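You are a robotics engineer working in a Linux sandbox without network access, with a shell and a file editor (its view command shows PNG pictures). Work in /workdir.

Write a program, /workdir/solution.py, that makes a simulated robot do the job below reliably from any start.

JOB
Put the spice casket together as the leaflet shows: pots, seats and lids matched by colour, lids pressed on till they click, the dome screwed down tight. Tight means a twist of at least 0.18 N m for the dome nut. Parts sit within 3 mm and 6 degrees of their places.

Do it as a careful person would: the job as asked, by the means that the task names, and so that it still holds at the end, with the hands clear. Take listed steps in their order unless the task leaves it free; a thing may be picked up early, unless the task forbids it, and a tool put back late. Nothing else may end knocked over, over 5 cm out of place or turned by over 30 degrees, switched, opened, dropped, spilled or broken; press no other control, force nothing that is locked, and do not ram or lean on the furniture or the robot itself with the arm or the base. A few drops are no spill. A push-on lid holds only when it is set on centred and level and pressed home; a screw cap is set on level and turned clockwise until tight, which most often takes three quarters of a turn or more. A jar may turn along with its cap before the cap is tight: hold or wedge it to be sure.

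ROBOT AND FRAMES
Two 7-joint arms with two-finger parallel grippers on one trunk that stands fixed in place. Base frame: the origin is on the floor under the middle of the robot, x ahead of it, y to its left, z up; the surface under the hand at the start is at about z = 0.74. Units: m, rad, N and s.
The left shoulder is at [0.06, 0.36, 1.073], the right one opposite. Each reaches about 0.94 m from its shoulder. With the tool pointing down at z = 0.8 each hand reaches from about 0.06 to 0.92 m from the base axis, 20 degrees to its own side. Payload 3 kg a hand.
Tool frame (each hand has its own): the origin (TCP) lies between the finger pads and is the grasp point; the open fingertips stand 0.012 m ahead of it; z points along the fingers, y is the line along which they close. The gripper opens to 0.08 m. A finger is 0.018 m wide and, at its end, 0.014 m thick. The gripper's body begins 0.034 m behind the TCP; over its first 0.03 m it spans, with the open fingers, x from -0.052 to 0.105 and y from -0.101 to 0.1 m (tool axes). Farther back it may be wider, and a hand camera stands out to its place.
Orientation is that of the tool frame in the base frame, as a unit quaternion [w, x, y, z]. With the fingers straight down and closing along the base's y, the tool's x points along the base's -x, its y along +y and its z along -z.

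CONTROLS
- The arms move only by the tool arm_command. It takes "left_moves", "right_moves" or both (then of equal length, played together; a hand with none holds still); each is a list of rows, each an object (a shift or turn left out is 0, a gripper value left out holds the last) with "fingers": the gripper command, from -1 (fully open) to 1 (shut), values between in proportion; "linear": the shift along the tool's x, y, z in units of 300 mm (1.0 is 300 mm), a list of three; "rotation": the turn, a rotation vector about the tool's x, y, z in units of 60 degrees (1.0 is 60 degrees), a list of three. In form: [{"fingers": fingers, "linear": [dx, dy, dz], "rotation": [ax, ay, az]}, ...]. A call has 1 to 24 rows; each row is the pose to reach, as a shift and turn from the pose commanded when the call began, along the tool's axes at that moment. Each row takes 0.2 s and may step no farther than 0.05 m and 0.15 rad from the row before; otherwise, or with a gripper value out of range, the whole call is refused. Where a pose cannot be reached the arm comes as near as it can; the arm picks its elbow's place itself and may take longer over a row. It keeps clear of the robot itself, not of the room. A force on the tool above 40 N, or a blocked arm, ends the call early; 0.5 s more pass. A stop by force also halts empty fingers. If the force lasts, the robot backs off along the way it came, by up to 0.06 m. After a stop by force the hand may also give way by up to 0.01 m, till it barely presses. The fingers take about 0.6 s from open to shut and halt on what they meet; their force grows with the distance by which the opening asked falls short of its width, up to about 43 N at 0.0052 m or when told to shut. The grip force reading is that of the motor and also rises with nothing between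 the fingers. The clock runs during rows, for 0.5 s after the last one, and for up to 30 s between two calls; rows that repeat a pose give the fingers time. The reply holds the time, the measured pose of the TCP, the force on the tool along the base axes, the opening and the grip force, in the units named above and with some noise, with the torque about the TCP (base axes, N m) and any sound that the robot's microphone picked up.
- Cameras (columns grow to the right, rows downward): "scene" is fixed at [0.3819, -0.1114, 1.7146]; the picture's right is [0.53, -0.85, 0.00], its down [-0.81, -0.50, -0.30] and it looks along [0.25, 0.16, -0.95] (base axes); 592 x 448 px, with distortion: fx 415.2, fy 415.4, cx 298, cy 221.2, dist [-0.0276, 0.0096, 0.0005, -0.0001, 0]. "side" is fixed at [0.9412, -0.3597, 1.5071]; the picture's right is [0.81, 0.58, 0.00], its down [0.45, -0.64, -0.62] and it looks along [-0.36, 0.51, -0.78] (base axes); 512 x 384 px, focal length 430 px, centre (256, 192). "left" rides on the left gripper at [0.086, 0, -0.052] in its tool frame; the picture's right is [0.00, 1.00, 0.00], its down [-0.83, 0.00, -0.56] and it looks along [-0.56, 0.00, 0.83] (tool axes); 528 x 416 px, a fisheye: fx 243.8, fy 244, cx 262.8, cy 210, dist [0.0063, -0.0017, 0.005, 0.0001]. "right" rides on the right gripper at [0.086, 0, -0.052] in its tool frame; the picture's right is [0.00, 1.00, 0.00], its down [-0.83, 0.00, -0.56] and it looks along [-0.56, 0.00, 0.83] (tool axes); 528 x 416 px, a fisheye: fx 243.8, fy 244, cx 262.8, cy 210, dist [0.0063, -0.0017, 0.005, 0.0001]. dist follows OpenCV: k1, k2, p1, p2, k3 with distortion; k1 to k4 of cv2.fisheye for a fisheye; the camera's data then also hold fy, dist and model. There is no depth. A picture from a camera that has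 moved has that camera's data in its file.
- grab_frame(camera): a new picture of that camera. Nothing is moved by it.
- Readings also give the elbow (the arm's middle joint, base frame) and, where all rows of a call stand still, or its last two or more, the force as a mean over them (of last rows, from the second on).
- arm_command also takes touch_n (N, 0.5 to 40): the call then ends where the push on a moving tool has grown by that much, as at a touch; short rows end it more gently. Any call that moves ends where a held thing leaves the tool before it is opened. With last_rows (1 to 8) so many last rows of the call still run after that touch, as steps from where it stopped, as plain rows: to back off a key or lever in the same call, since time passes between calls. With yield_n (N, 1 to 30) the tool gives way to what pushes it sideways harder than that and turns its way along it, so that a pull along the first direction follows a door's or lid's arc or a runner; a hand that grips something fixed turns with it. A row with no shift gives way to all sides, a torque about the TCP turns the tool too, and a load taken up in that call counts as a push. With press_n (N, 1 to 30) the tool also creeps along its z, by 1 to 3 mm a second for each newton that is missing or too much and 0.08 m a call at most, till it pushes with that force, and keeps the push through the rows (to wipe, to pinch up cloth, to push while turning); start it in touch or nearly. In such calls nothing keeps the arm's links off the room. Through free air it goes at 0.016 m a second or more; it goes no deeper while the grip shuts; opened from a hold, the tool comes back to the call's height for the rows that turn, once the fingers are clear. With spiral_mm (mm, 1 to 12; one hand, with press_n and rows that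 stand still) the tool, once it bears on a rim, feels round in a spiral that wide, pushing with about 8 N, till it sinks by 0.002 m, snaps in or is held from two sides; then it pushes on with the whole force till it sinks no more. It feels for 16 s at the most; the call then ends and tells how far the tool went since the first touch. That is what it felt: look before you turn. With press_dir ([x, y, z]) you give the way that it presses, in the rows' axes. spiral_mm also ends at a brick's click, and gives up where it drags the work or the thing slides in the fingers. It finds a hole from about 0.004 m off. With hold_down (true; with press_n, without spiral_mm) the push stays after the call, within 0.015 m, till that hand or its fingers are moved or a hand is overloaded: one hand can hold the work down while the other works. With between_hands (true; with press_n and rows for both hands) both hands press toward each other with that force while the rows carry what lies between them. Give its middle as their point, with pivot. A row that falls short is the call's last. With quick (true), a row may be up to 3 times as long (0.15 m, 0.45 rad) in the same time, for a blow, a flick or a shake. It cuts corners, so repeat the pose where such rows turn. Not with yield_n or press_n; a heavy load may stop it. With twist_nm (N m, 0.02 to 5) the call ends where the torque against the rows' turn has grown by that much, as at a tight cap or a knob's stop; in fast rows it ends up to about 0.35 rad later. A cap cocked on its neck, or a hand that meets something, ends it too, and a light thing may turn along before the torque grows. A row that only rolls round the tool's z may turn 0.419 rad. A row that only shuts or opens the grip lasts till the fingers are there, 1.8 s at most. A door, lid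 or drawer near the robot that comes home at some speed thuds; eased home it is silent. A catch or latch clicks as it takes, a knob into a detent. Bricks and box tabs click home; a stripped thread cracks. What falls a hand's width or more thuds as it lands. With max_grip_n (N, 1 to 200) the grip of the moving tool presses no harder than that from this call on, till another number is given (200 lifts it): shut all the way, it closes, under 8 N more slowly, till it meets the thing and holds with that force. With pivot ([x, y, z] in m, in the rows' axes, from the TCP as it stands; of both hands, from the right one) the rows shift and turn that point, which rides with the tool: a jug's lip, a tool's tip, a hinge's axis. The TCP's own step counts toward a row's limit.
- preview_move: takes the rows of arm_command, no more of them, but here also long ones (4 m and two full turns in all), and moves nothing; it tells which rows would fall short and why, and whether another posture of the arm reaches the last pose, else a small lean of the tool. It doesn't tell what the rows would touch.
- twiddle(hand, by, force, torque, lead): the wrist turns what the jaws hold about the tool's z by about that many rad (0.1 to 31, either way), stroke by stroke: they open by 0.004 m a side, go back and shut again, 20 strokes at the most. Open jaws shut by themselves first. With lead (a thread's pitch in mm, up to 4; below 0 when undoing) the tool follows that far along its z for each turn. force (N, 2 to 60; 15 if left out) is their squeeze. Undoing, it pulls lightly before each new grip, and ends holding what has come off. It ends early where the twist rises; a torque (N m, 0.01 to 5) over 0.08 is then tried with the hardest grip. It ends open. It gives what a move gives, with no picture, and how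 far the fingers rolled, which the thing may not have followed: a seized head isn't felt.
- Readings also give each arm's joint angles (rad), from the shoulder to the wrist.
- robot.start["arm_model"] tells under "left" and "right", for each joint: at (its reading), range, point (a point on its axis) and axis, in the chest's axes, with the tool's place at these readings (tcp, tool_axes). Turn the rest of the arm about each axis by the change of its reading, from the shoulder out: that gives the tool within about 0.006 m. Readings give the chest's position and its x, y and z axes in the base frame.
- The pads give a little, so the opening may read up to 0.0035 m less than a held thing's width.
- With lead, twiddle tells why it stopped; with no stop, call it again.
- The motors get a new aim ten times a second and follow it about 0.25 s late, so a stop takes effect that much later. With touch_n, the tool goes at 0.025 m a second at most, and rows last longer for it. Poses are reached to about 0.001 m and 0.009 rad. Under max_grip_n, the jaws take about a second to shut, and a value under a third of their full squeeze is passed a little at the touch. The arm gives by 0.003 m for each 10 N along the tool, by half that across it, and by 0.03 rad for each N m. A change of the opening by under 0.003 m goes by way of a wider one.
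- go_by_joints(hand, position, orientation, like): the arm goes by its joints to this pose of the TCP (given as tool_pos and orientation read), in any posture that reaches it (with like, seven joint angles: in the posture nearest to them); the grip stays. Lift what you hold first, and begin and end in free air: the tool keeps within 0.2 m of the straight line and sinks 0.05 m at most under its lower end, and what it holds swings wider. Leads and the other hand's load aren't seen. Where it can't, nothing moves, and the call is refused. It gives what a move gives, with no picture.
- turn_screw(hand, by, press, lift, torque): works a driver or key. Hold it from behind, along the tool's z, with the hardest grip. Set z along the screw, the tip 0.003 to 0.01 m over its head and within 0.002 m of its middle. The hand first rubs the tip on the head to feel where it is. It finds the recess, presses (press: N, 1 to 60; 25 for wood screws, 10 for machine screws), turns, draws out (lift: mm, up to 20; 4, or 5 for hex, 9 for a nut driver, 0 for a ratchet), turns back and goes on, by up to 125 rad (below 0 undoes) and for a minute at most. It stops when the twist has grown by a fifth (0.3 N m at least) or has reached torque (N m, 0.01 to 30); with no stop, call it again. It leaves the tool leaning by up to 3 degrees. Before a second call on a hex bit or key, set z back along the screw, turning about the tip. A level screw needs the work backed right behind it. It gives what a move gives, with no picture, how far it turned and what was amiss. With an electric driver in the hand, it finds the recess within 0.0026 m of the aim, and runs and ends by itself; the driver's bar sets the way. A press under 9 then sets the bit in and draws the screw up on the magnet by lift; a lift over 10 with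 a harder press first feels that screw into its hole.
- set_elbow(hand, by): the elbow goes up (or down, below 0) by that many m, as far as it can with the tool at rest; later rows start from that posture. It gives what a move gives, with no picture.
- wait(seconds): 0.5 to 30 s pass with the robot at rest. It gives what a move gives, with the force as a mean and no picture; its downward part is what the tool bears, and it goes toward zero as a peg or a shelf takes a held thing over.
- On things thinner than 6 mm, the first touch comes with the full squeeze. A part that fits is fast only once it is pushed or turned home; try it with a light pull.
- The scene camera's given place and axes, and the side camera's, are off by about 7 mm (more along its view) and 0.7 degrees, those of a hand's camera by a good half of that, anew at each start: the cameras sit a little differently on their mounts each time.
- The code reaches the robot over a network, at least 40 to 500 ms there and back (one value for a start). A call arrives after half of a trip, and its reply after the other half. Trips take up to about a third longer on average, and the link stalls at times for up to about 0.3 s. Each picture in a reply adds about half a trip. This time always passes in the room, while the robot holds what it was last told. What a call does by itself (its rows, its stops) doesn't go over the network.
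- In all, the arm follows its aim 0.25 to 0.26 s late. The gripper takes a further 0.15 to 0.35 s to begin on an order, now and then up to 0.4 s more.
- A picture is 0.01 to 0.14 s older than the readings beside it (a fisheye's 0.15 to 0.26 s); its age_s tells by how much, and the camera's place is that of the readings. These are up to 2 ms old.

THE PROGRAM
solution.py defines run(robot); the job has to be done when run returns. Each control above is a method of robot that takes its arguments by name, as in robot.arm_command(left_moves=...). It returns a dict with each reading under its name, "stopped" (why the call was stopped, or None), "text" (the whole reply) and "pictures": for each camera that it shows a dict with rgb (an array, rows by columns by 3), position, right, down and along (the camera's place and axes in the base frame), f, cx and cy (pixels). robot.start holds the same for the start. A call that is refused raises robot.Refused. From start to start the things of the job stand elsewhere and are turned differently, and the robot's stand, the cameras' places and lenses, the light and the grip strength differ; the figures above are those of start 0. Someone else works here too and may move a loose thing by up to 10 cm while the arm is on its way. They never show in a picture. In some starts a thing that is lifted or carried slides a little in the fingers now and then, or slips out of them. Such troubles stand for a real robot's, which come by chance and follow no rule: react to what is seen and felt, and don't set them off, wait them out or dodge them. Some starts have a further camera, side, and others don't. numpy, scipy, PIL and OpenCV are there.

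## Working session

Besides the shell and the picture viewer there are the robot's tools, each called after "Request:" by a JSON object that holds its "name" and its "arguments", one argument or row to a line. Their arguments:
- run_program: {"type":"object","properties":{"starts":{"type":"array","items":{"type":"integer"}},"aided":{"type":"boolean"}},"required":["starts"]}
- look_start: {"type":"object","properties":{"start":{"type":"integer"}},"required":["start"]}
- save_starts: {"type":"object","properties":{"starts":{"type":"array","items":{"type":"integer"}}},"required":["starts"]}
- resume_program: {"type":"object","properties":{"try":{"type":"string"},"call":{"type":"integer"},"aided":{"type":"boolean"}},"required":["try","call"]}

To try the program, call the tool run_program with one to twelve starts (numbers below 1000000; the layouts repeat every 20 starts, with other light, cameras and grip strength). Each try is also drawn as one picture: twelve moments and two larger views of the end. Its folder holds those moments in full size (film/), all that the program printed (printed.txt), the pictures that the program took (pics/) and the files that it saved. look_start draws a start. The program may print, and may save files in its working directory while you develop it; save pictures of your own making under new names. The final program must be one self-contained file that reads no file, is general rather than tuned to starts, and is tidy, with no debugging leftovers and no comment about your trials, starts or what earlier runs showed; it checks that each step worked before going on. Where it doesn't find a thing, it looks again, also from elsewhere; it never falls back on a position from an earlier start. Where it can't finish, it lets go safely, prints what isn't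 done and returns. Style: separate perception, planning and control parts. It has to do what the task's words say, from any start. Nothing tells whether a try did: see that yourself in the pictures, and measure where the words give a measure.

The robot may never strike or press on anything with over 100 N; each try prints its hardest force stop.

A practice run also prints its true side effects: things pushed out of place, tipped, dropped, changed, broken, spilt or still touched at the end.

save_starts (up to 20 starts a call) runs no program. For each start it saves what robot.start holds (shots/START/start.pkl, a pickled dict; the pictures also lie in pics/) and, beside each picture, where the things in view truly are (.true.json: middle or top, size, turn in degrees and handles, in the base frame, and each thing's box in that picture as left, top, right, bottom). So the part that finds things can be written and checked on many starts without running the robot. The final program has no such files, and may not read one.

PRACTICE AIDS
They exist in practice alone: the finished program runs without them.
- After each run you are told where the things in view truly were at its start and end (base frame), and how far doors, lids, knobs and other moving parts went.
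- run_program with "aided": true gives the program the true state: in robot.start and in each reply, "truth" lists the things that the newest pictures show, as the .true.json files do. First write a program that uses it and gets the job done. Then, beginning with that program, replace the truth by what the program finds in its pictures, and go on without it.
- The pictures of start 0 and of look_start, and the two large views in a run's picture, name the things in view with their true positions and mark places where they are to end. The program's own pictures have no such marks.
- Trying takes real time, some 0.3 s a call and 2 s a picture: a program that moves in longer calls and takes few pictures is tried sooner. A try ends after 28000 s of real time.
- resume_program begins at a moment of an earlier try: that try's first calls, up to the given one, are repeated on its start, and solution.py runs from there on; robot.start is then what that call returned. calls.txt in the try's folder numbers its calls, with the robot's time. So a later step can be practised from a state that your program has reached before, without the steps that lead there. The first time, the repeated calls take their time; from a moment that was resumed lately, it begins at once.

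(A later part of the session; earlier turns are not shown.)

```bash
cd /workdir; sed -n 300,545p src/d_act.py; cat dev/tail.py; cat dev/lib.py
```

```text
            raise Trouble(f"the {planned.name} did not come to stand")
        left = self.let_go()
        if left.tilt < 0.2:
            self.scene.loose[left.name] = left
        arm.lift(HOVER - 0.03)
        self.scene.observe([arm.look()], closely=left.name)

    def set_aside(self):
        """Put the held part down where it is best dealt with next, or else back where it was."""
        self.pull_free()
        if self.grip.kind == "dish":
            goal = poses_holding(self.grip, self.dish_spot, [0.0]).each()[0]
        else:
            goal = self.planner.resting_place(self.arm.side, self.grip, self.arm.pose).pose
        self.put_down(goal if goal and np.isfinite(self.arm.reach.strain(goal)) else self.taken_at)

    # ------------------------------------------------------------ putting a part in

    def line_up(self):
        """Bring the held part over the casket and look at both; gives the pose that puts it in, and its place."""
        name, scene, arm, view = self.grip.name, self.scene, self.arm, None
        for _ in range(8):
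            if "dish" not in scene.loose or self.planner.dish_spot() is not scene.loose["dish"]:
                raise Trouble("the dish is no longer where it was")
            choice = self.planner.placings(self.grip, near=arm.pose)[arm.side]
            if choice.cost > TOUCHING or view and scene.held.support < 0.6 * FOUND:
                raise Trouble(f"the {name} cannot be put in with this grip")
            lookout = lookout_of(choice.pose, self.grip.kind, scene.loose["dish"])
            if view and near(lookout, arm.pose):
                home = scene.home_of(name)
                pot = f"{self.grip.colour} pot"
                shift = scene.regard_fitted(pot, [view]).foot - scene.home_of(pot).foot if home.kind == "lid" else 0
                return Pose(choice.pose.place + shift, choice.pose.axes), home.at(home.foot + shift)
            try:
                self.go(lookout, then=[choice.pose.raised(0.1), choice.pose])
                view = self.look_while_holding(closely="dish")
            except OutOfReach:
                continue
        raise Trouble(f"no way was found to put the {name} in")

    def height_over(self, home):
        self.check_hold()
        return (self.arm.pose.carrying(self.grip).foot - home.foot)[2]

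    def lower_in(self, goal, home):
        """Lower the held part until it bears; tells whether it went in rather than onto an edge."""
        arm, handling = self.arm, HANDLING[self.grip.kind]
        drop = handling.entry - handling.bearing
        highest = handling.bearing + min(drop / 2, 0.004)
        self.go(goal.raised(handling.entry + 0.02))
        arm.settle(goal.raised(handling.entry + 0.004), self.grip.foot)
        arm.feel(-UP * (drop + 0.012), 4)
        if self.height_over(home) > highest - 0.001:
            arm.feel(-UP * (drop + 0.006), 7)
        if self.height_over(home) > highest - 0.001:
            arm.seek(8)
            arm.ease_off()
        return handling.bearing - 0.004 < self.height_over(home) < highest

    def press_home(self):
        """Press the lid until it clicks."""
        for force in (0, 12, 16, 20):
            if force and self.grip.name not in self.clicked:
                self.arm.feel(-UP * 0.014, force, step=0.0015)
            if "snap" in self.arm.heard:
                self.clicked.add(self.grip.name)
        return self.grip.name in self.clicked

    def regrip_nut(self, axis):
        """Open the fingers, wind the wrist back and stand the hand squarely over the nut again."""
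        arm, level = self.arm, self.arm.pose.place[2]
        arm.open(self.grip.span + LEEWAY)
        if arm.spare_roll(1) < 1.5:
            arm.roll(-2, 0.38)
        arm.settle(Pose(np.r_[axis[:2], level], swing(arm.pose.axes[:, 2], -UP) @ arm.pose.axes))
        arm.shut()
        self.grip = self.grip.at(self.grip.foot * [0, 0, 1], np.diag([1.0, -1.0, -1.0]))

    def run_nut(self, way):
        """Turn the nut down (way 1) until the twist rises, or up (way -1) until it is off; then hold it again."""
        turned = 0
        while turned < 1.5 * THREAD_ANGLE:
            angle, stopped = self.arm.twiddle(31 * way, THREAD_PITCH * 1000)
            turned += max(abs(angle), 3)
            if stopped:
                break
        self.regrip_nut(self.arm.pose.place)
        self.check_hold()

    def screw_tight(self, home):
        """Start the nut, run it down the thread, and tighten it while pressing the casket to the table."""
        arm = self.arm
        axis = arm.pose.carrying(self.grip).foot
        arm.roll(np.clip(arm.spare_roll(1), 0.1, 2.4), 0.12, axis, twist_nm=0.14, press_n=4)
        self.check_hold()
        arm.ease_off()
        self.regrip_nut(arm.pose.carrying(self.grip).foot)
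        self.run_nut(1)
        if self.height_over(home) > 0.004:
            self.run_nut(-1)
            return False
        for twist in (0.30, 0.28, 0.26, 0.24, 0.22):
            stopped = arm.roll(0.9, 0.04, twist_nm=twist, press_n=10)
            if stopped and "asked" in stopped:
                return True
            arm.ease_off()
            self.regrip_nut(arm.pose.place)
        return False

    def fasten(self, home):
        """Make a part that sits in its place fast, if it is one that clicks or screws on."""
        if self.grip.kind == "lid":
            return self.press_home()
        return self.grip.kind != "nut" or self.screw_tight(home)

    def confirm(self, name, placing):
        """See that the part just let go, and the others of its step, sit in their places."""
        scene, kind = self.scene, Thing(name).kind
        scene.fitted.append(name)
        doubtful = [part for part in scene.fitted if Thing(part).kind == kind]
        self.visit(lookout_of(placing, "pot", scene.loose["dish"]).raised(0.04 * (kind in ("dome", "nut"))), None)
        for view in chain([self.arm.look()], self.views_from(self.round_dish())):
            scene.observe([view], closely="dish")
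            doubtful = [part for part in doubtful if "dish" not in scene.loose or not scene.in_place(part, [view])]
            if not doubtful:
                return print(f"{name}: in place")
        scene.fitted = [part for part in scene.fitted if part not in doubtful]
        raise Trouble("not in its place: " + ", ".join(doubtful))

    def put_in(self):
        """Put the held part into its place in the casket, unless it sits there already, and make it fast."""
        name, arm, scene = self.grip.name, self.arm, self.scene
        arm.heard = ""
        done = scene.at_home(scene.held) and self.fasten(scene.home_of(name))
        for _ in range(4):
            if not done:
                self.pull_free()
                goal, home = self.line_up()
                arm.heard = ""
                done = (self.lower_in(goal, home) or "snap" in arm.heard) and self.fasten(home)
        if not done:
            raise Trouble(f"the {name} does not go in")
        placing = arm.pose
        self.let_go()
        self.confirm(name, placing)

    def pull_free(self):
        """Lift the held part off the casket with a light pull; a part that holds fast is let go."""
        if self.scene.over_dish(self.arm.pose.carrying(self.grip)):
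            if self.arm.feel(UP * (HANDLING[self.grip.kind].entry + 0.01), 7):
                self.check_hold()
                raise Trouble(f"the {self.let_go().name} does not come free")

    # ------------------------------------------------------------ the whole job

    def advance(self):
        """Deal with one part: first with any that lies in the dish, then with the dish, then with one that is due."""
        scene, planner = self.scene, self.planner
        self.look_for(["dish", *scene.due()])
        self.dish_spot = planner.dish_spot()
        names = [name for name, thing in scene.loose.items() if scene.over_dish(thing)]
        spot = None if names or self.dish_spot is scene.loose["dish"] else self.dish_spot
        names = names or (["dish"] if spot else scene.due())
        side = self.arm.side if self.arm else None
        choice = min((planner.grasp(scene.loose[name], side, spot) for name in names), key=lambda choice: choice.cost)
        if not choice.pose:
            self.make_room(names)
        elif self.take(choice):
            self.put_in() if choice.direct or scene.at_home(scene.held) else self.set_aside()

    def make_room(self, names):
        """No grasp was found for these things: see whether they really lie so, then take a neighbour away."""
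        scene = self.scene
        before = [scene.loose.pop(name) for name in names]
        self.look_for(names)
        if "dish" in scene.loose and all(alike(thing, scene.loose[thing.name]) for thing in before):
            choice = self.planner.clearing(names, self.arm.side)
            if not choice.pose:
                raise Stuck("out of reach: " + ", ".join(names))
            if choice.grip.name in scene.fitted:
                scene.unfit(choice.grip.name)
            if self.take(choice):
                self.set_aside()

    def recover(self):
        """Get the hand empty and clear after a step that went wrong."""
        if self.grip and self.holds(self.grip):
            self.set_aside()
        elif self.arm:
            self.grip = self.scene.held = None
            if self.arm.pose.place[2] < TABLE + 0.16:
                self.arm.open(min(self.arm.read("width") + LEEWAY, FULL_OPENING))
                self.arm.lift(0.05)
            self.scene.observe([self.arm.look()])

    def assemble(self):
        """Go on until all parts are in, or until too many tries in a row have brought no progress."""
        troubled, progress, patience = False, 0, PATIENCE
        while self.scene.due() and patience > 0:
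            try:
                if troubled:
                    self.recover()
                    troubled = False
                self.advance()
            except OutOfReach:
                troubled = bool(self.grip)
                patience += 0.5
            except Stuck as trouble:
                print(f"stuck: {trouble}")
                patience -= PATIENCE / 2.5
                for arm in self.arms.values():
                    arm.reach.refused.clear()
            except (Trouble, self.refusal) as trouble:
                print(f"trouble: {trouble}")
                troubled = True
            patience -= 1
            if len(self.scene.fitted) > progress:
                progress, patience = len(self.scene.fitted), PATIENCE

    def empty_hand(self):
        """Put down what is still held: on a free spot if that works, else on whatever lies below."""
        if self.grip and self.holds(self.grip):
            self.attempt(self.set_aside)
        if self.grip and self.holds(self.grip):
            any(self.arm.feel(-UP * 0.06, 4) for _ in range(5))
            self.let_go()
        self.grip = None

    def attempt(self, step):
        try:
            step()
        except (Trouble, self.refusal) as trouble:
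            print(f"trouble: {trouble}")

    def run(self):
        self.attempt(self.survey)
        if self.planner:
            self.assemble()
        self.attempt(self.empty_hand)
        self.attempt(self.park)
        undone = [name for step in STEPS for name in step if not self.scene or name not in self.scene.fitted]
        print("not done: " + ", ".join(undone) if undone else "the casket is assembled")


def run(robot):
    Assembler(robot).run()


# ---- development harness (not part of the final program)
import pickle, time, traceback
np.set_printoptions(suppress=True, linewidth=250, precision=1)
_LOG = open('log.txt', 'w'); _VIEWS = []; _TRUTH = {}; _CLOCK = [0]; _T0 = time.process_time()
_N = {'casket dish': 'dish', 'engraved dome': 'dome', 'dome nut': 'nut'}
for _c in COLOURS: _N[_c + ' spice pot'] = _c + ' pot'; _N[_c + ' pot lid'] = _c + ' lid'
def _log(*a): _LOG.write(f'{_CLOCK[0]:6.1f} ' + ' '.join(str(x) for x in a) + '\n'); _LOG.flush()
_print = print
def print(*a):
    _log('PRINT', *a)
    if 'in place' not in str(a[0]): _print(round(_CLOCK[0]), *a)
class _Spy:
    def __init__(s, r): s.r = r; s.start = r.start; s.Refused = r.Refused; s.n = 0; s.last = r.start
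    def __getattr__(s, name):
        def call(**k):
            r = getattr(s.r, name)(**k); s.n += 1; _CLOCK[0] = r.get('clock', _CLOCK[0])
            for t in r.get('truth') or []:
                if t['name'] in _N: _TRUTH[_N[t['name']]] = dict(t, when=s.n)
            if 'clock' in r and 'left_tool_pos' in r: s.last = r
            side = 'left' if 'left_moves' in k else 'right'
            extra = ' / '.join(l for l in r['text'].split('\n') if not l.startswith(('clock', 'left_', 'right_', 'chest', 'left joints', 'right joints', 'stops so far', 'stopped in')))
            if name == 'arm_command':
                if r['stopped']: extra += ' STOP ' + r['stopped'].split('): ')[-1][:60]
                rows = k[side + '_moves']
                _log(f'  #{s.n} {side[0]} {len(rows)}r', np.array(rows[-1]['linear']) * 300, (np.array(rows[-1]['rotation']) * 60).round().astype(int), {a: round(float(b), 2) for a, b in k.items() if 'moves' not in a and a != 'press_dir'} or '', '->', np.array(r[side + '_tool_pos']) * 1000, 'F', r[side + '_force'], 'Tz', r[side + '_ft_torque'][2], 'w', round(r[side + '_width'] * 1000, 1), r[side + '_grasp_force'], 'q', np.array(r[side + '_joint angles'])[[2, 4, 5, 6]], extra)
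            elif name == 'grab_frame':
                _VIEWS.append(dict(cam=k['camera'], tag='cal' if _JOB[0].planner is None else 'work', n=s.n, pic=r['pictures'][k['camera']], truth=r.get('truth'), read={a: b for a, b in s.last.items() if a not in ('truth', 'pictures', 'text')}))
                _log(f'  #{s.n} picture {len(_VIEWS) - 1}')
            elif name == 'twiddle': _log(f'  #{s.n} twiddle', k, np.array(r[k['hand'] + '_tool_pos']) * 1000, extra[:300])
            elif 'would fall short' in extra or 'heard' in extra: _log(f'  #{s.n}', name, extra[:300])
            if _CLOCK[0] > _MAXCLOCK or len(_VIEWS) > _MAXPICS: raise KeyboardInterrupt
            return r
        return call
def _desc(t):
    s = f'{t.name} {t.middle * 1000} tilt {np.degrees(t.tilt):.1f} sup {t.support:.2f}'
    if t.name in _TRUTH: T = _TRUTH[t.name]; s += f" | err {(t.middle - T['centre']) * 1000} true tilt {T['tilt']} (#{T['when']})"
    return s
def _wrap(cls, name, after=None, before=None):
    old = getattr(cls, name)
    def new(self, *a, **k):
        state = before(self, *a, **k) if before else None
        r = old(self, *a, **k)
        if after: after(self, r, state, *a, **k)
        return r
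    setattr(cls, name, new)
def _observed(s, r, old, views, closely=None):
    for n, t in s.loose.items():
        if old.get(n) is not t: _log('SEE', _desc(t))
    if s.missing(): _log('MISSING', s.missing())
_wrap(Scene, 'observe', _observed, lambda s, *a, **k: dict(s.loose))
_wrap(Scene, 'regard_grip', lambda s, r, st, v, g: _log('GRIP', _desc(s.held), 'moved', (r.middle - g.middle) * 1000, np.degrees(rotvec(r.axes @ g.axes.T)), 'foot', r.foot * 1000, 'pitch', round(np.degrees(np.arctan2(r.axis[0], -r.axis[2])), 1)))
_wrap(Scene, 'regard_fitted', lambda s, r, st, n, v: _log('FITTED', _desc(r), 'off home', (r.foot - s.home_of(n).foot) * 1000))
_wrap(Assembler, 'take', None, lambda s, c: _log('TAKE', c.grip.name, c.side, f'cost {c.cost:.1f} direct {c.direct} pitch {pitch_of(c.grip):.2f} z', c.pose.axes[:, 2] * 10, f'cpu {time.process_time() - _T0:.0f}'))
_wrap(Assembler, 'height_over', lambda s, r, st, h: _log(f'HEIGHT {r * 1000:.1f}'))
_wrap(Assembler, 'set_aside', None, lambda s: _log('ASIDE'))
_JOB = [None]; _RNG = [None]
#OPTS
_follow = Arm.follow; _DROPPED = {}
def _follow_dropping(self, poses, opening=None):
    job = _JOB[0]; g = job.grip
    if g and len(poses) >= 5 and _DROPPED.get(g.name, 0) < 1 and _RNG[0].random() < _DROP.get(g.kind, 0):
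        _DROPPED[g.name] = _DROPPED.get(g.name, 0) + 1
        k = _RNG[0].integers(max(int(len(poses) * _DROPFROM) - 2, 0), len(poses) - 1)
        if k > 16: _follow(self, poses[:k - 8]); poses = poses[k - 8:]; k = 8
        rows = self._rows((poses + [poses[-1]] * 3)[:k + 4])
        for r in rows[self.side + '_moves'][k:]: r['fingers'] = 1 - 2 * (g.span + 0.02) / 0.08
        self._note(self.robot.arm_command(**rows)); _log('DROP', g.name)
        raise Trouble('dropped on purpose ' + g.name)
    return _follow(self, poses, opening)
Arm.follow = _follow_dropping
_lower = Assembler.lower_in
def _lower_off(self, goal, home):
    off = _OFFSET * heading(_RNG[0].random() * 7); _log('LOWER', self.grip.name, 'offset', off * 1000)
    return _lower(self, Pose(goal.place + off, goal.axes), home)
Assembler.lower_in = _lower_off
def run(robot):
    _RNG[0] = np.random.default_rng(int(np.asarray(robot.start['pictures']['left']['rgb']).sum()))
    _JOB[0] = job = Assembler(_Spy(robot))
    try: job.run()
    except (Exception, KeyboardInterrupt): _log(traceback.format_exc()); _print(traceback.format_exc()[-700:])
    _print('fitted', len(job.scene.fitted) if job.scene else None, 'clock', _CLOCK[0], 'cpu', round(time.process_time() - _T0))
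    pickle.dump(_VIEWS, open('log.pkl', 'wb'))
    pickle.dump({s: a.calibration and vars(a.calibration) for s, a in job.arms.items()}, open('cal.pkl', 'wb'))
import sys,pickle,glob,time,os
exec(''.join(open(f).read() for f in sorted(glob.glob('/workdir/src/[abc]*.py'))))
np.set_printoptions(suppress=True,linewidth=220,precision=2)
def qmat(q): return Rotation.from_quat([q[1],q[2],q[3],q[0]]).as_matrix()
NAMES={'casket dish':'dish','engraved dome':'dome','dome nut':'nut'}
for c in COLOURS: NAMES[c+' spice pot']=c+' pot'; NAMES[c+' pot lid']=c+' lid'
def mkview(e):
    r=e['read']; s=e['cam']; return View(e['pic'],Pose(np.array(r[s+'_tool_pos']),qmat(r[s+'_orientation'])),r[s+'_width'])
def load(s,path=None):
    L=pickle.load(open(path,'rb')) if path else pickle.load(open(f'data/{s}.pkl','rb'))[0]
    L=[e for e in L if e['cam'] in('left','right')]; V=[mkview(e) for e in L]; f=f'data/cal{s}.pk'
    if not os.path.exists(f):
        pickle.dump({side:vars(calibrate([v for v,e in zip(V,L) if e['cam']==side and (e['tag']=='cal' or e['tag'].startswith(('hover','above')))])) for side in set(e['cam'] for e in L)},open(f,'wb'))
    C=pickle.load(open(f,'rb'))
    for v,e in zip(V,L): v.develop(Calibration(**C[e['cam']])); v.side=e['cam']
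    return L,V
def truth(L):
    T={}
    for e in L[::-1]:
        for t in e['truth']:
            if t['name'] in NAMES:
                th=Thing(NAMES[t['name']]); th.foot=np.array(t['centre'])-UP*th.height/2; th.true_tilt=t['tilt']; th.true_mid=np.array(t['centre'])
                if t['tilt']<2: th.foot[2]=t['foot_top_z'][0]
                if th.kind=='dish': th.axes=turn(UP*np.radians(t['yaw']+45))
                T[th.name]=th
    return T
STARTS=sorted(int(f[5:-4]) for f in glob.glob('data/*.pkl'))
PAL=np.array([(60,120,170),(160,130,100),(0,200,255),(0,0,255),(0,200,0),(255,60,0),(255,255,255),(90,90,90),(0,0,0)],float)
def classpic(v):
    m=v.maps/255.; m[...,GREY]*=1-m[...,WHITE]; im=np.clip(m@PAL,0,255).astype(np.uint8); im[~v.open]//=3; im[~v.open,2]+=60; return im[::-1,::-1]
def overlay(th,v,others=(),size=200,k=None):
    others=[o for o in others if o.name!=th.name]
    c=v.project(th.middle); R=1.25*np.hypot(th.radius,th.height/2)/np.linalg.norm(th.middle-v.place)*244; k=k or size/2/R
    M=np.array([[-k,0,size/2+k*c[0]],[0,-k,size/2+k*c[1]]]); im=cv2.warpAffine(np.ascontiguousarray(v.rgb[...,::-1]),M,(size,size),flags=cv2.INTER_CUBIC)
    im=np.clip(im*1.4,0,255).astype(np.uint8)
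    P,N,s,cl=match_edges(th,v,others,2.5)
    for p,n,a,b in zip(P,N,s,cl):
        u=M@np.r_[v.project(p),1]; w=M@np.r_[v.project(p+n/(n@n)*a),1]
        if b>0.3: cv2.line(im,tuple((u*16).astype(int)),tuple((w*16).astype(int)),(255,0,255),1,cv2.LINE_AA,4)
        cv2.circle(im,tuple((u*16).astype(int)),14,(255,255,0) if b>0.3 else (0,0,255),-1,cv2.LINE_AA,4)
    return im
def sheet(ims,cols,out='v/a.png'):
    ims=list(ims)
    while len(ims)%cols: ims.append(ims[0]*0)
    cv2.imwrite(out,np.vstack([np.hstack(ims[i:i+cols]) for i in range(0,len(ims),cols)]))
def label(im,t):
    im=np.ascontiguousarray(im); cv2.putText(im,t,(3,14),0,0.45,(0,255,255),1); return im
def loadrun(d):
    return pickle.load(open(f'runs/{d}/log.pkl','rb')), pickle.load(open(f'runs/{d}/cal.pkl','rb'))
def getview(L,C,i):
    v=mkview(L[i]); v.develop(Calibration(**C[L[i]['cam']])); return v
def crop(v,p,R,size=200):
    c=v.project(np.array(p)); r=R/np.linalg.norm(p-v.place)*244; k=size/2/r
    M=np.array([[-k,0,size/2+k*c[0]],[0,-k,size/2+k*c[1]]]); im=cv2.warpAffine(np.ascontiguousarray(v.rgb[...,::-1]),M,(size,size),flags=cv2.INTER_CUBIC)
    return np.clip(im*1.4,0,255).astype(np.uint8)
def things_of(e):
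    o={}
    for t in e['truth']:
        if t['name'] in NAMES:
            th=Thing(NAMES[t['name']]); th.foot=np.array([*t['centre'][:2],t['foot_top_z'][0]]); th.true_tilt=t['tilt']; th.true_mid=np.array(t['centre']); th.true_yaw=t['yaw']
            if th.kind=='dish': th.axes=turn(UP*np.radians(t['yaw']+45))
            o[th.name]=th
    return o
```

```bash
cd /workdir; cat dev/sub.py; cat dev/h2.py; grep -v '^ *[0-9.]*   #' runs/017_start88/log.txt | tail -40 | cut -c1-230
```

```text
def sub(p,*pairs):
    s=open(p).read()
    for a,b in pairs:
        assert s.count(a)==1,(p,a,s.count(a)); s=s.replace(a,b)
    open(p,'w').write(s)
def between(p,a,b):
    s=open(p).read(); i=s.index(a); return s[i:s.index(b,i)]
exec(open('/workdir/dev/lib.py').read())
for d in sys.argv[1:]:
    L,C=loadrun(d); I=[i for i,e in enumerate(L) if e['tag']=='cal']; V=[getview(L,C,i) for i in I]
    T={}
    for i in I: T.update(things_of(L[i]))
    t=time.process_time(); sc=Scene(find_board(V)); sc.observe(V)
    print(d,'missing',sc.missing(),'bad',[(n,round(np.linalg.norm(x.middle-T[n].true_mid)*1000),round(float(x.support),2)) for n,x in sc.loose.items() if np.linalg.norm(x.middle-T[n].true_mid)>0.002 or abs(np.degrees(x.tilt)-T[n].true_tilt)>5],'weak',[(n,round(float(x.support),2)) for n,x in sc.loose.items() if x.support<0.65],'cpu %.0f'%(time.process_time()-t),flush=True)
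 488.9 FITTED green lid [745.6 176.5 800.5] tilt 0.0 sup 0.03 | err [-167.4 -307.5   48.5] true tilt 141 (#315) off home [-0.2 -0.6 -0. ]
 488.9 MISSING ['green lid']
 510.5 FITTED green lid [745.6 177.8 800.5] tilt 0.0 sup 0.07 | err [-167.4 -306.2   48.5] true tilt 141 (#323) off home [-0.2  0.7 -0. ]
 510.5 FITTED green lid [745.7 177.7 800.5] tilt 0.0 sup 0.06 | err [-167.3 -306.3   48.5] true tilt 141 (#323) off home [-0.1  0.6 -0. ]
 510.5 MISSING ['green lid']
 548.2 FITTED green lid [744.1 176.4 800.5] tilt 0.0 sup 0.13 | err [-168.9 -307.6   48.5] true tilt 141 (#337) off home [-1.7 -0.7 -0. ]
 548.2 MISSING ['green lid']
 564.6 FITTED green lid [744.1 176.4 800.5] tilt 0.0 sup 0.10 | err [-168.9 -307.6   48.5] true tilt 141 (#345) off home [-1.7 -0.7 -0. ]
 564.6 MISSING ['green lid']
 584.8 FITTED green lid [744.1 176.4 800.5] tilt 0.0 sup 0.10 | err [-168.9 -307.6   48.5] true tilt 141 (#353) off home [-1.7 -0.7 -0. ]
 584.8 MISSING ['green lid']
 605.9 FITTED green lid [744.1 176.4 800.5] tilt 0.0 sup 0.10 | err [-168.9 -307.6   48.5] true tilt 141 (#361) off home [-1.7 -0.7 -0. ]
 605.9 MISSING ['green lid']
 625.1 FITTED green lid [744.1 176.4 800.5] tilt 0.0 sup 0.10 | err [-168.9 -307.6   48.5] true tilt 141 (#369) off home [-1.7 -0.7 -0. ]
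 625.1 FITTED green lid [744.2 176.2 800.5] tilt 0.0 sup 0.13 | err [-168.8 -307.8   48.5] true tilt 141 (#369) off home [-1.6 -0.9 -0. ]
 625.1 MISSING ['green lid']
 625.1 PRINT stuck: not found: green lid
 653.1 FITTED green lid [744.9 176.9 800.5] tilt 0.0 sup 0.06 | err [-168.1 -307.1   48.5] true tilt 141 (#382) off home [-0.9 -0.2 -0. ]
 653.1 MISSING ['green lid']
 673.9 FITTED green lid [744.9 176.9 800.5] tilt 0.0 sup 0.05 | err [-168.1 -307.1   48.5] true tilt 141 (#391) off home [-0.9 -0.2 -0. ]
 673.9 MISSING ['green lid']
 691.3 FITTED green lid [744.9 176.9 800.5] tilt 0.0 sup 0.05 | err [-168.1 -307.1   48.5] true tilt 141 (#399) off home [-0.9 -0.2 -0. ]
 691.3 MISSING ['green lid']
 709.2 FITTED green lid [744.9 176.9 800.5] tilt 0.0 sup 0.05 | err [-168.1 -307.1   48.5] true tilt 141 (#407) off home [-0.9 -0.2 -0. ]
 709.2 MISSING ['green lid']
 727.7 FITTED green lid [744.9 176.9 800.5] tilt 0.0 sup 0.05 | err [-168.1 -307.1   48.5] true tilt 141 (#415) off home [-0.9 -0.2 -0. ]
 727.7 MISSING ['green lid']
 759.7 FITTED green lid [745.6 176.7 800.5] tilt 0.0 sup 0.05 | err [-167.4 -307.3   48.5] true tilt 141 (#429) off home [-0.2 -0.4  0. ]
 759.7 MISSING ['green lid']
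 781.5 FITTED green lid [745.4 177.5 800.5] tilt 0.0 sup 0.09 | err [-167.6 -306.5   48.5] true tilt 141 (#438) off home [-0.4  0.4 -0. ]
 781.5 MISSING ['green lid']
 798.4 FITTED green lid [745.4 177.5 800.5] tilt 0.0 sup 0.09 | err [-167.6 -306.5   48.5] true tilt 141 (#446) off home [-0.4  0.4 -0. ]
 798.4 MISSING ['green lid']
 820.5 FITTED green lid [745.4 177.5 800.5] tilt 0.0 sup 0.09 | err [-167.6 -306.5   48.5] true tilt 141 (#454) off home [-0.4  0.4 -0. ]
 820.5 MISSING ['green lid']
 842.4 FITTED green lid [745.5 177.7 800.5] tilt 0.0 sup 0.11 | err [-167.5 -306.3   48.5] true tilt 141 (#462) off home [-0.3  0.6 -0. ]
 842.4 FITTED green lid [745.4 177.7 800.5] tilt 0.0 sup 0.08 | err [-167.6 -306.3   48.5] true tilt 141 (#462) off home [-0.4  0.6  0. ]
 842.4 MISSING ['green lid']
 842.4 PRINT stuck: not found: green lid
 862.8 PRINT not done: green lid, blue lid, white lid, dome, nut
```

```bash
cd /workdir; grep -v '^ *[0-9.]*   #' runs/017_start92/log.txt | grep -n 'DROP\|MISSING\|PRINT' | tail -50 | cut -c1-200; grep -n 'picture' runs/017_start92/log.txt | tail -60 | awk '{print $2,$5}' | tr '\n' ';'
```

```text
73: 391.1 PRINT white pot: in place
85: 437.0 PRINT red lid: in place
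92: 464.0 DROP green lid
93: 464.0 PRINT trouble: dropped on purpose green lid
102: 499.5 PRINT green lid: in place
107: 538.1 DROP white lid
108: 538.1 PRINT trouble: dropped on purpose white lid
114: 580.2 DROP blue lid
115: 580.2 PRINT trouble: dropped on purpose blue lid
131: 636.0 PRINT blue lid: in place
134: 650.2 MISSING ['white lid']
136: 676.2 MISSING ['white lid']
138: 695.9 MISSING ['white lid']
141: 718.4 MISSING ['white lid']
143: 742.1 MISSING ['white lid']
145: 765.5 MISSING ['white lid']
147: 810.4 MISSING ['white lid']
149: 829.0 MISSING ['white lid']
151: 852.3 MISSING ['white lid']
153: 879.9 MISSING ['white lid']
155: 907.6 MISSING ['white lid']
156: 907.6 PRINT stuck: not found: white lid
190:1143.7 PRINT white pot: in place
205:1183.6 PRINT white lid: in place
208:1218.1 DROP dome
209:1218.1 PRINT trouble: dropped on purpose dome
211:1219.6 MISSING ['dome']
213:1245.2 MISSING ['dome']
215:1261.7 MISSING ['dome']
217:1279.6 MISSING ['dome']
219:1299.6 MISSING ['dome']
221:1319.0 MISSING ['dome']
223:1358.9 MISSING ['dome']
225:1375.1 MISSING ['dome']
227:1392.7 MISSING ['dome']
229:1412.5 MISSING ['dome']
231:1431.2 MISSING ['dome']
232:1431.2 PRINT stuck: not found: dome
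234:1461.7 MISSING ['dome']
236:1484.8 MISSING ['dome']
238:1501.8 MISSING ['dome']
240:1521.1 MISSING ['dome']
242:1539.9 MISSING ['dome']
244:1573.7 MISSING ['dome']
246:1596.8 MISSING ['dome']
248:1615.0 MISSING ['dome']
250:1634.6 MISSING ['dome']
252:1654.0 MISSING ['dome']
253:1654.0 PRINT stuck: not found: dome
254:1667.9 PRINT not done: dome, nut
#476 ;#484 ;#491 ;#495 ;#499 ;#509 ;#517 ;#522 ;#530 ;#542 ;#546 ;#550 ;#558 ;#569 ;#577 ;#586 ;#590 ;#594 ;#599 ;#603 ;#607 ;#611 ;#615 ;#619 ;#623 ;#627 ;#631 ;#638 ;#642 ;#646 ;#650 ;#654 ;#658 ;#662 ;#666 ;#670 ;#674 ;#678 ;#682 ;#686 ;#691 ;#696 ;#700 ;#704 ;#708 ;#712 ;#716 ;#720 ;#724 ;#730 ;#734 ;#738 ;#743 ;#747 ;#751 ;#755 ;#759 ;#763 ;#767 ;#771 ;
```

```bash
cd /workdir; grep -v '^ *[0-9.]*   #' runs/017_start85/log.txt | grep -n 'TAKE\|SEE.*pot\|PRINT\|DROP' | tail -44 | cut -c1-200; grep -v '^ *[0-9.]*   #' runs/017_start82/log.txt | tail -30 | cut -c1-200
```

```text
3:  83.3 SEE red pot [704.8   9.7 771. ] tilt 0.0 sup 0.82 | err [0.8 0.7 0. ] true tilt 0 (#72)
4:  83.3 SEE green pot [444.  -99.9 759. ] tilt 0.0 sup 0.80 | err [0.  0.1 0. ] true tilt 0 (#72)
5:  83.3 SEE blue pot [493.4   7.4 767.5] tilt 33.9 sup 0.81 | err [0.4 0.4 0.5] true tilt 32 (#72)
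6:  83.3 SEE white pot [716.2 -86.9 771. ] tilt 0.0 sup 0.77 | err [ 0.2  0.1 -0. ] true tilt 0 (#72)
12:  83.3 TAKE white pot right cost 1.1 direct True pitch -0.12 z [-0.7 -0.9 -9.9] cpu 58
13: 118.7 SEE white pot [715.8 -86.9 771. ] tilt 0.0 sup 0.73 | err [-0.2  0.1  0. ] true tilt 0 (#76)
17: 136.3 DROP white pot
18: 136.3 PRINT trouble: dropped on purpose white pot
21: 137.5 SEE white pot [594.3 122.6 782.5] tilt 100.5 sup 0.83 | err [-1.7 -0.4 -0.5] true tilt 76 (#88)
22: 137.5 TAKE white pot right cost 8.0 direct False pitch -1.20 z [ 4.9  2.2 -8.5] cpu 65
24: 157.0 SEE white pot [595.4 123.3 783.1] tilt 74.6 sup 0.86 | err [-0.6  0.3  0.1] true tilt 76 (#97)
25: 157.0 TAKE white pot right cost 7.7 direct False pitch -1.50 z [ 1.4  1.4 -9.8] cpu 67
27: 174.4 SEE white pot [595.1 122.9 783.3] tilt 101.8 sup 0.84 | err [-0.9 -0.1  0.3] true tilt 76 (#106)
28: 174.4 TAKE white pot right cost 8.0 direct False pitch -1.20 z [ 5.   2.3 -8.4] cpu 68
30: 190.9 SEE white pot [595.6 123.5 783.1] tilt 75.0 sup 0.86 | err [-0.4  0.5  0.1] true tilt 76 (#115)
31: 190.9 TAKE white pot right cost 7.8 direct False pitch -1.50 z [ 1.4  1.4 -9.8] cpu 71
33: 204.2 SEE white pot [595.2 122.8 783.7] tilt 102.1 sup 0.83 | err [-0.8 -0.2  0.7] true tilt 76 (#123)
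34: 204.2 TAKE white pot right cost 8.0 direct False pitch -1.30 z [ 4.3  1.9 -8.8] cpu 72
36: 221.0 SEE white pot [595.4 123.2 783.3] tilt 74.9 sup 0.90 | err [-0.6  0.2  0.3] true tilt 76 (#132)
37: 221.0 TAKE white pot right cost 7.7 direct False pitch -1.50 z [ 1.4  1.4 -9.8] cpu 74
39: 238.6 SEE white pot [594.9 123.1 783.1] tilt 101.7 sup 0.87 | err [-1.1  0.1  0.1] true tilt 76 (#141)
40: 238.6 TAKE white pot right cost 8.0 direct False pitch -1.20 z [ 5.   2.2 -8.4] cpu 76
42: 254.8 SEE white pot [595.5 123.2 783.1] tilt 75.0 sup 0.86 | err [-0.5  0.2  0.1] true tilt 76 (#150)
43: 254.8 TAKE white pot right cost 7.7 direct False pitch -1.50 z [ 1.3  1.4 -9.8] cpu 78
45: 272.3 SEE white pot [594.8 122.8 783.4] tilt 101.3 sup 0.83 | err [-1.2 -0.2  0.4] true tilt 76 (#159)
46: 272.3 TAKE white pot right cost 7.9 direct False pitch -1.20 z [ 5.   2.2 -8.4] cpu 80
48: 289.0 SEE white pot [595.6 123.4 783.1] tilt 74.8 sup 0.86 | err [-0.4  0.4  0.1] true tilt 76 (#168)
49: 289.0 TAKE white pot right cost 7.7 direct False pitch -1.50 z [ 1.4  1.4 -9.8] cpu 82
51: 302.1 SEE white pot [595.3 122.8 783.6] tilt 102.4 sup 0.81 | err [-0.7 -0.2  0.6] true tilt 76 (#176)
52: 302.1 TAKE white pot right cost 8.0 direct False pitch -1.30 z [ 4.4  1.9 -8.8] cpu 84
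54: 318.7 SEE white pot [595.3 123.2 783.1] tilt 74.8 sup 0.89 | err [-0.7  0.2  0.1] true tilt 76 (#185)
55: 318.7 TAKE white pot right cost 7.7 direct False pitch -1.50 z [ 1.4  1.4 -9.8] cpu 86
57: 336.3 SEE white pot [594.9 122.9 783.2] tilt 101.4 sup 0.84 | err [-1.1 -0.1  0.2] true tilt 76 (#194)
58: 336.3 TAKE white pot right cost 8.0 direct False pitch -1.20 z [ 5.   2.2 -8.4] cpu 88
60: 352.9 SEE white pot [595.5 123.5 783.3] tilt 74.8 sup 0.86 | err [-0.5  0.5  0.3] true tilt 76 (#203)
61: 359.3 PRINT not done: red pot, green pot, blue pot, white pot, red lid, green lid, blue lid, white lid, dome, nut
 506.0 TAKE nut left cost 7.3 direct False pitch -0.25 z [ 0.6  3.3 -9.4] cpu 92
 519.0 SEE nut [637.7 160.1 767. ] tilt 0.0 sup 0.52 | err [0.7 3.1 2. ] true tilt 138 (#357)
 519.0 TAKE nut left cost 5.5 direct False pitch -0.55 z [-2.4  4.6 -8.5] cpu 95
 536.2 SEE nut [637.6 159.8 767. ] tilt 0.0 sup 0.39 | err [0.6 2.8 2. ] true tilt 138 (#366)
 541.8 ASIDE
 545.4 GRIP nut [628.4  71.  795.5] tilt 1.4 sup 0.36 | err [0.4 2.  5.5] true tilt 136 (#373) moved [ 1.4  0.2 -3.4] [-0.1  1.4 -0. ] foot [-7.6  0.2 12. ] pitch 30.1
 553.4 SEE nut [632.6  69.4 757.6] tilt 9.1 sup 0.79 | err [ 4.6  1.4 -6.4] true tilt 137 (#381)
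 553.4 TAKE nut left cost 6.8 direct False pitch 0.12 z [ -0.4  -0.2 -10. ] cpu 98
 563.5 FITTED nut [584.7 247.9 866.7] tilt 0.0 sup 0.00 | err [-43.3 179.9 102.7] true tilt 137 (#389) off home [0. 0. 0.]
 563.5 SEE nut [629.   70.6 760.3] tilt 101.8 sup 0.82 | err [ 1.   2.6 -3.7] true tilt 137 (#389)
 580.0 SEE nut [626.4  71.2 767.4] tilt 98.8 sup 0.67 | err [-1.6  3.2  3.4] true tilt 137 (#401)
 580.0 TAKE nut left cost 6.3 direct False pitch -1.20 z [ 4.2  2.8 -8.6] cpu 105
 590.6 SEE nut [626.5  69.9 765.9] tilt 86.7 sup 0.60 | err [-1.5  1.9  1.9] true tilt 137 (#409)
 590.6 TAKE nut left cost 5.7 direct False pitch -1.00 z [ 4.2  2.5 -8.7] cpu 106
 599.4 SEE nut [624.6  69.6 765. ] tilt 99.3 sup 0.55 | err [-3.4  1.6  1. ] true tilt 137 (#417)
 599.4 TAKE nut left cost 6.6 direct False pitch -1.30 z [ 3.8  1.8 -9.1] cpu 107
 608.2 SEE nut [624.7  69.7 763.9] tilt 103.0 sup 0.57 | err [-3.3  1.7 -0.1] true tilt 137 (#425)
 613.1 PRINT trouble: the hand met something beside the nut
 616.5 TAKE nut left cost 11.2 direct False pitch -1.60 z [ 1.7  1.1 -9.8] cpu 109
 625.9 SEE nut [631.   69.  761.9] tilt 104.5 sup 0.64 | err [ 3.   1.  -2.1] true tilt 137 (#440)
 625.9 TAKE nut left cost 11.3 direct False pitch -1.70 z [ 0.5  1.1 -9.9] cpu 111
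 635.0 SEE nut [629.4  70.1 762. ] tilt 118.0 sup 0.66 | err [ 1.4  2.1 -2. ] true tilt 137 (#448)
 635.0 TAKE nut right cost 12.0 direct False pitch -1.80 z [ 0.5  2.5 -9.7] cpu 112
 651.1 FITTED nut [584.7 247.9 866.7] tilt 0.0 sup 0.00 | err [-43.3 179.9 102.7] true tilt 137 (#458) off home [0. 0. 0.]
 651.1 SEE nut [629.3  78.9 758.3] tilt 87.7 sup 0.62 | err [ 1.3 10.9 -5.7] true tilt 137 (#458)
 666.7 FITTED nut [584.7 247.9 866.7] tilt 0.0 sup 0.00 | err [-43.3 179.9 102.7] true tilt 137 (#470) off home [0. 0. 0.]
 666.7 SEE nut [631.8  69.8 767. ] tilt 0.0 sup 0.59 | err [3.8 1.8 3. ] true tilt 137 (#470)
 666.7 TAKE nut left cost 1.1 direct True pitch -0.00 z [ -0.   0. -10.] cpu 121
 688.2 SEE nut [627.4  74.6 767.3] tilt 79.6 sup 0.66 | err [-0.6  6.6  3.3] true tilt 137 (#480)
 693.2 PRINT not done: nut
```

```bash
cd /workdir; for k in nut lid pot dome; do echo $k; cat runs/*/log.txt | grep "SEE.*$k " | sed 's/.*true tilt \([0-9]*\).*/\1/' | sort -n | uniq -c | awk '{printf "%s:%s ", $2, $1}'; echo; done; cat dev/n2.py
```

```text
nut
0:86 90:10 137:11 138:3 
lid
0:300 5:2 19:2 23:2 24:3 30:1 32:3 34:5 39:2 55:2 83:4 120:2 
pot
0:395 18:15 19:3 23:2 26:9 27:2 31:3 32:7 73:2 74:1 76:14 83:3 90:23 
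dome
0:74 4:4 9:2 20:2 26:2 27:2 
exec(open('/workdir/dev/lib.py').read())
def fine(thing,views,others=()):
    _,_,shift,clarity=map(np.concatenate,zip(*(match_edges(thing,v,others,2.5) for v in views)))
    return np.sum((clarity>0.3)*np.exp(-(shift/0.9)**2))/(len(shift)+1e-9)
def trial(t,V,tag):
    mid=t.true_mid+[0.001,-0.001,0]; floor=t.foot[2]
    up=fit(Thing('nut',[*mid[:2],floor]),V,[],STANDING)
    res=[fit(Thing('nut').centred(mid,axes),V,[]) for axes in tilted((90,))]
    res=[r for r in res if r.tilt>1]
    a=max(res,key=lambda r:r.support); b=max(res,key=lambda r:fine(r,V))
    print(tag,'true',t.true_tilt,'dist',[round(np.linalg.norm(v.place-mid),2).item() for v in V],f'up {up.support:.2f} lying {a.support:.2f} d {a.support-up.support:+.2f} b{np.degrees(bearing(a.axis)):.0f} t{np.degrees(a.tilt):.0f}| fine up {fine(up,V):.2f} lying {fine(b,V):.2f} d {fine(b,V)-fine(up,V):+.2f} b{np.degrees(bearing(b.axis)):.0f} t{np.degrees(b.tilt):.0f}',flush=True)
for d in sys.argv[1:]:
    L,C=loadrun(d); c=[]
    for i,e in enumerate(L):
        T=things_of(e) if e['truth'] else {}
        if 'nut' in T and T['nut'].true_tilt<2 and T['nut'].true_mid[2]<0.78 and getview(L,C,i).shows(getview(L,C,i).project(T['nut'].surface())).all():
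            c.append((np.linalg.norm(T['nut'].true_mid-e['pic']['position']),i))
    I=[i for _,i in sorted(c)[:2]]; V=[getview(L,C,i) for i in I]; t=things_of(L[I[0]])['nut']
    trial(t,V,d[-2:]+str(I))
    if d=='015_start69':
        for I in ([72,73],[73,74],[74,75],[76,77],[78,79],[80,81],[82,83],[85,86]): trial(things_of(L[I[0]])['nut'],[getview(L,C,i) for i in I],str(I))
```

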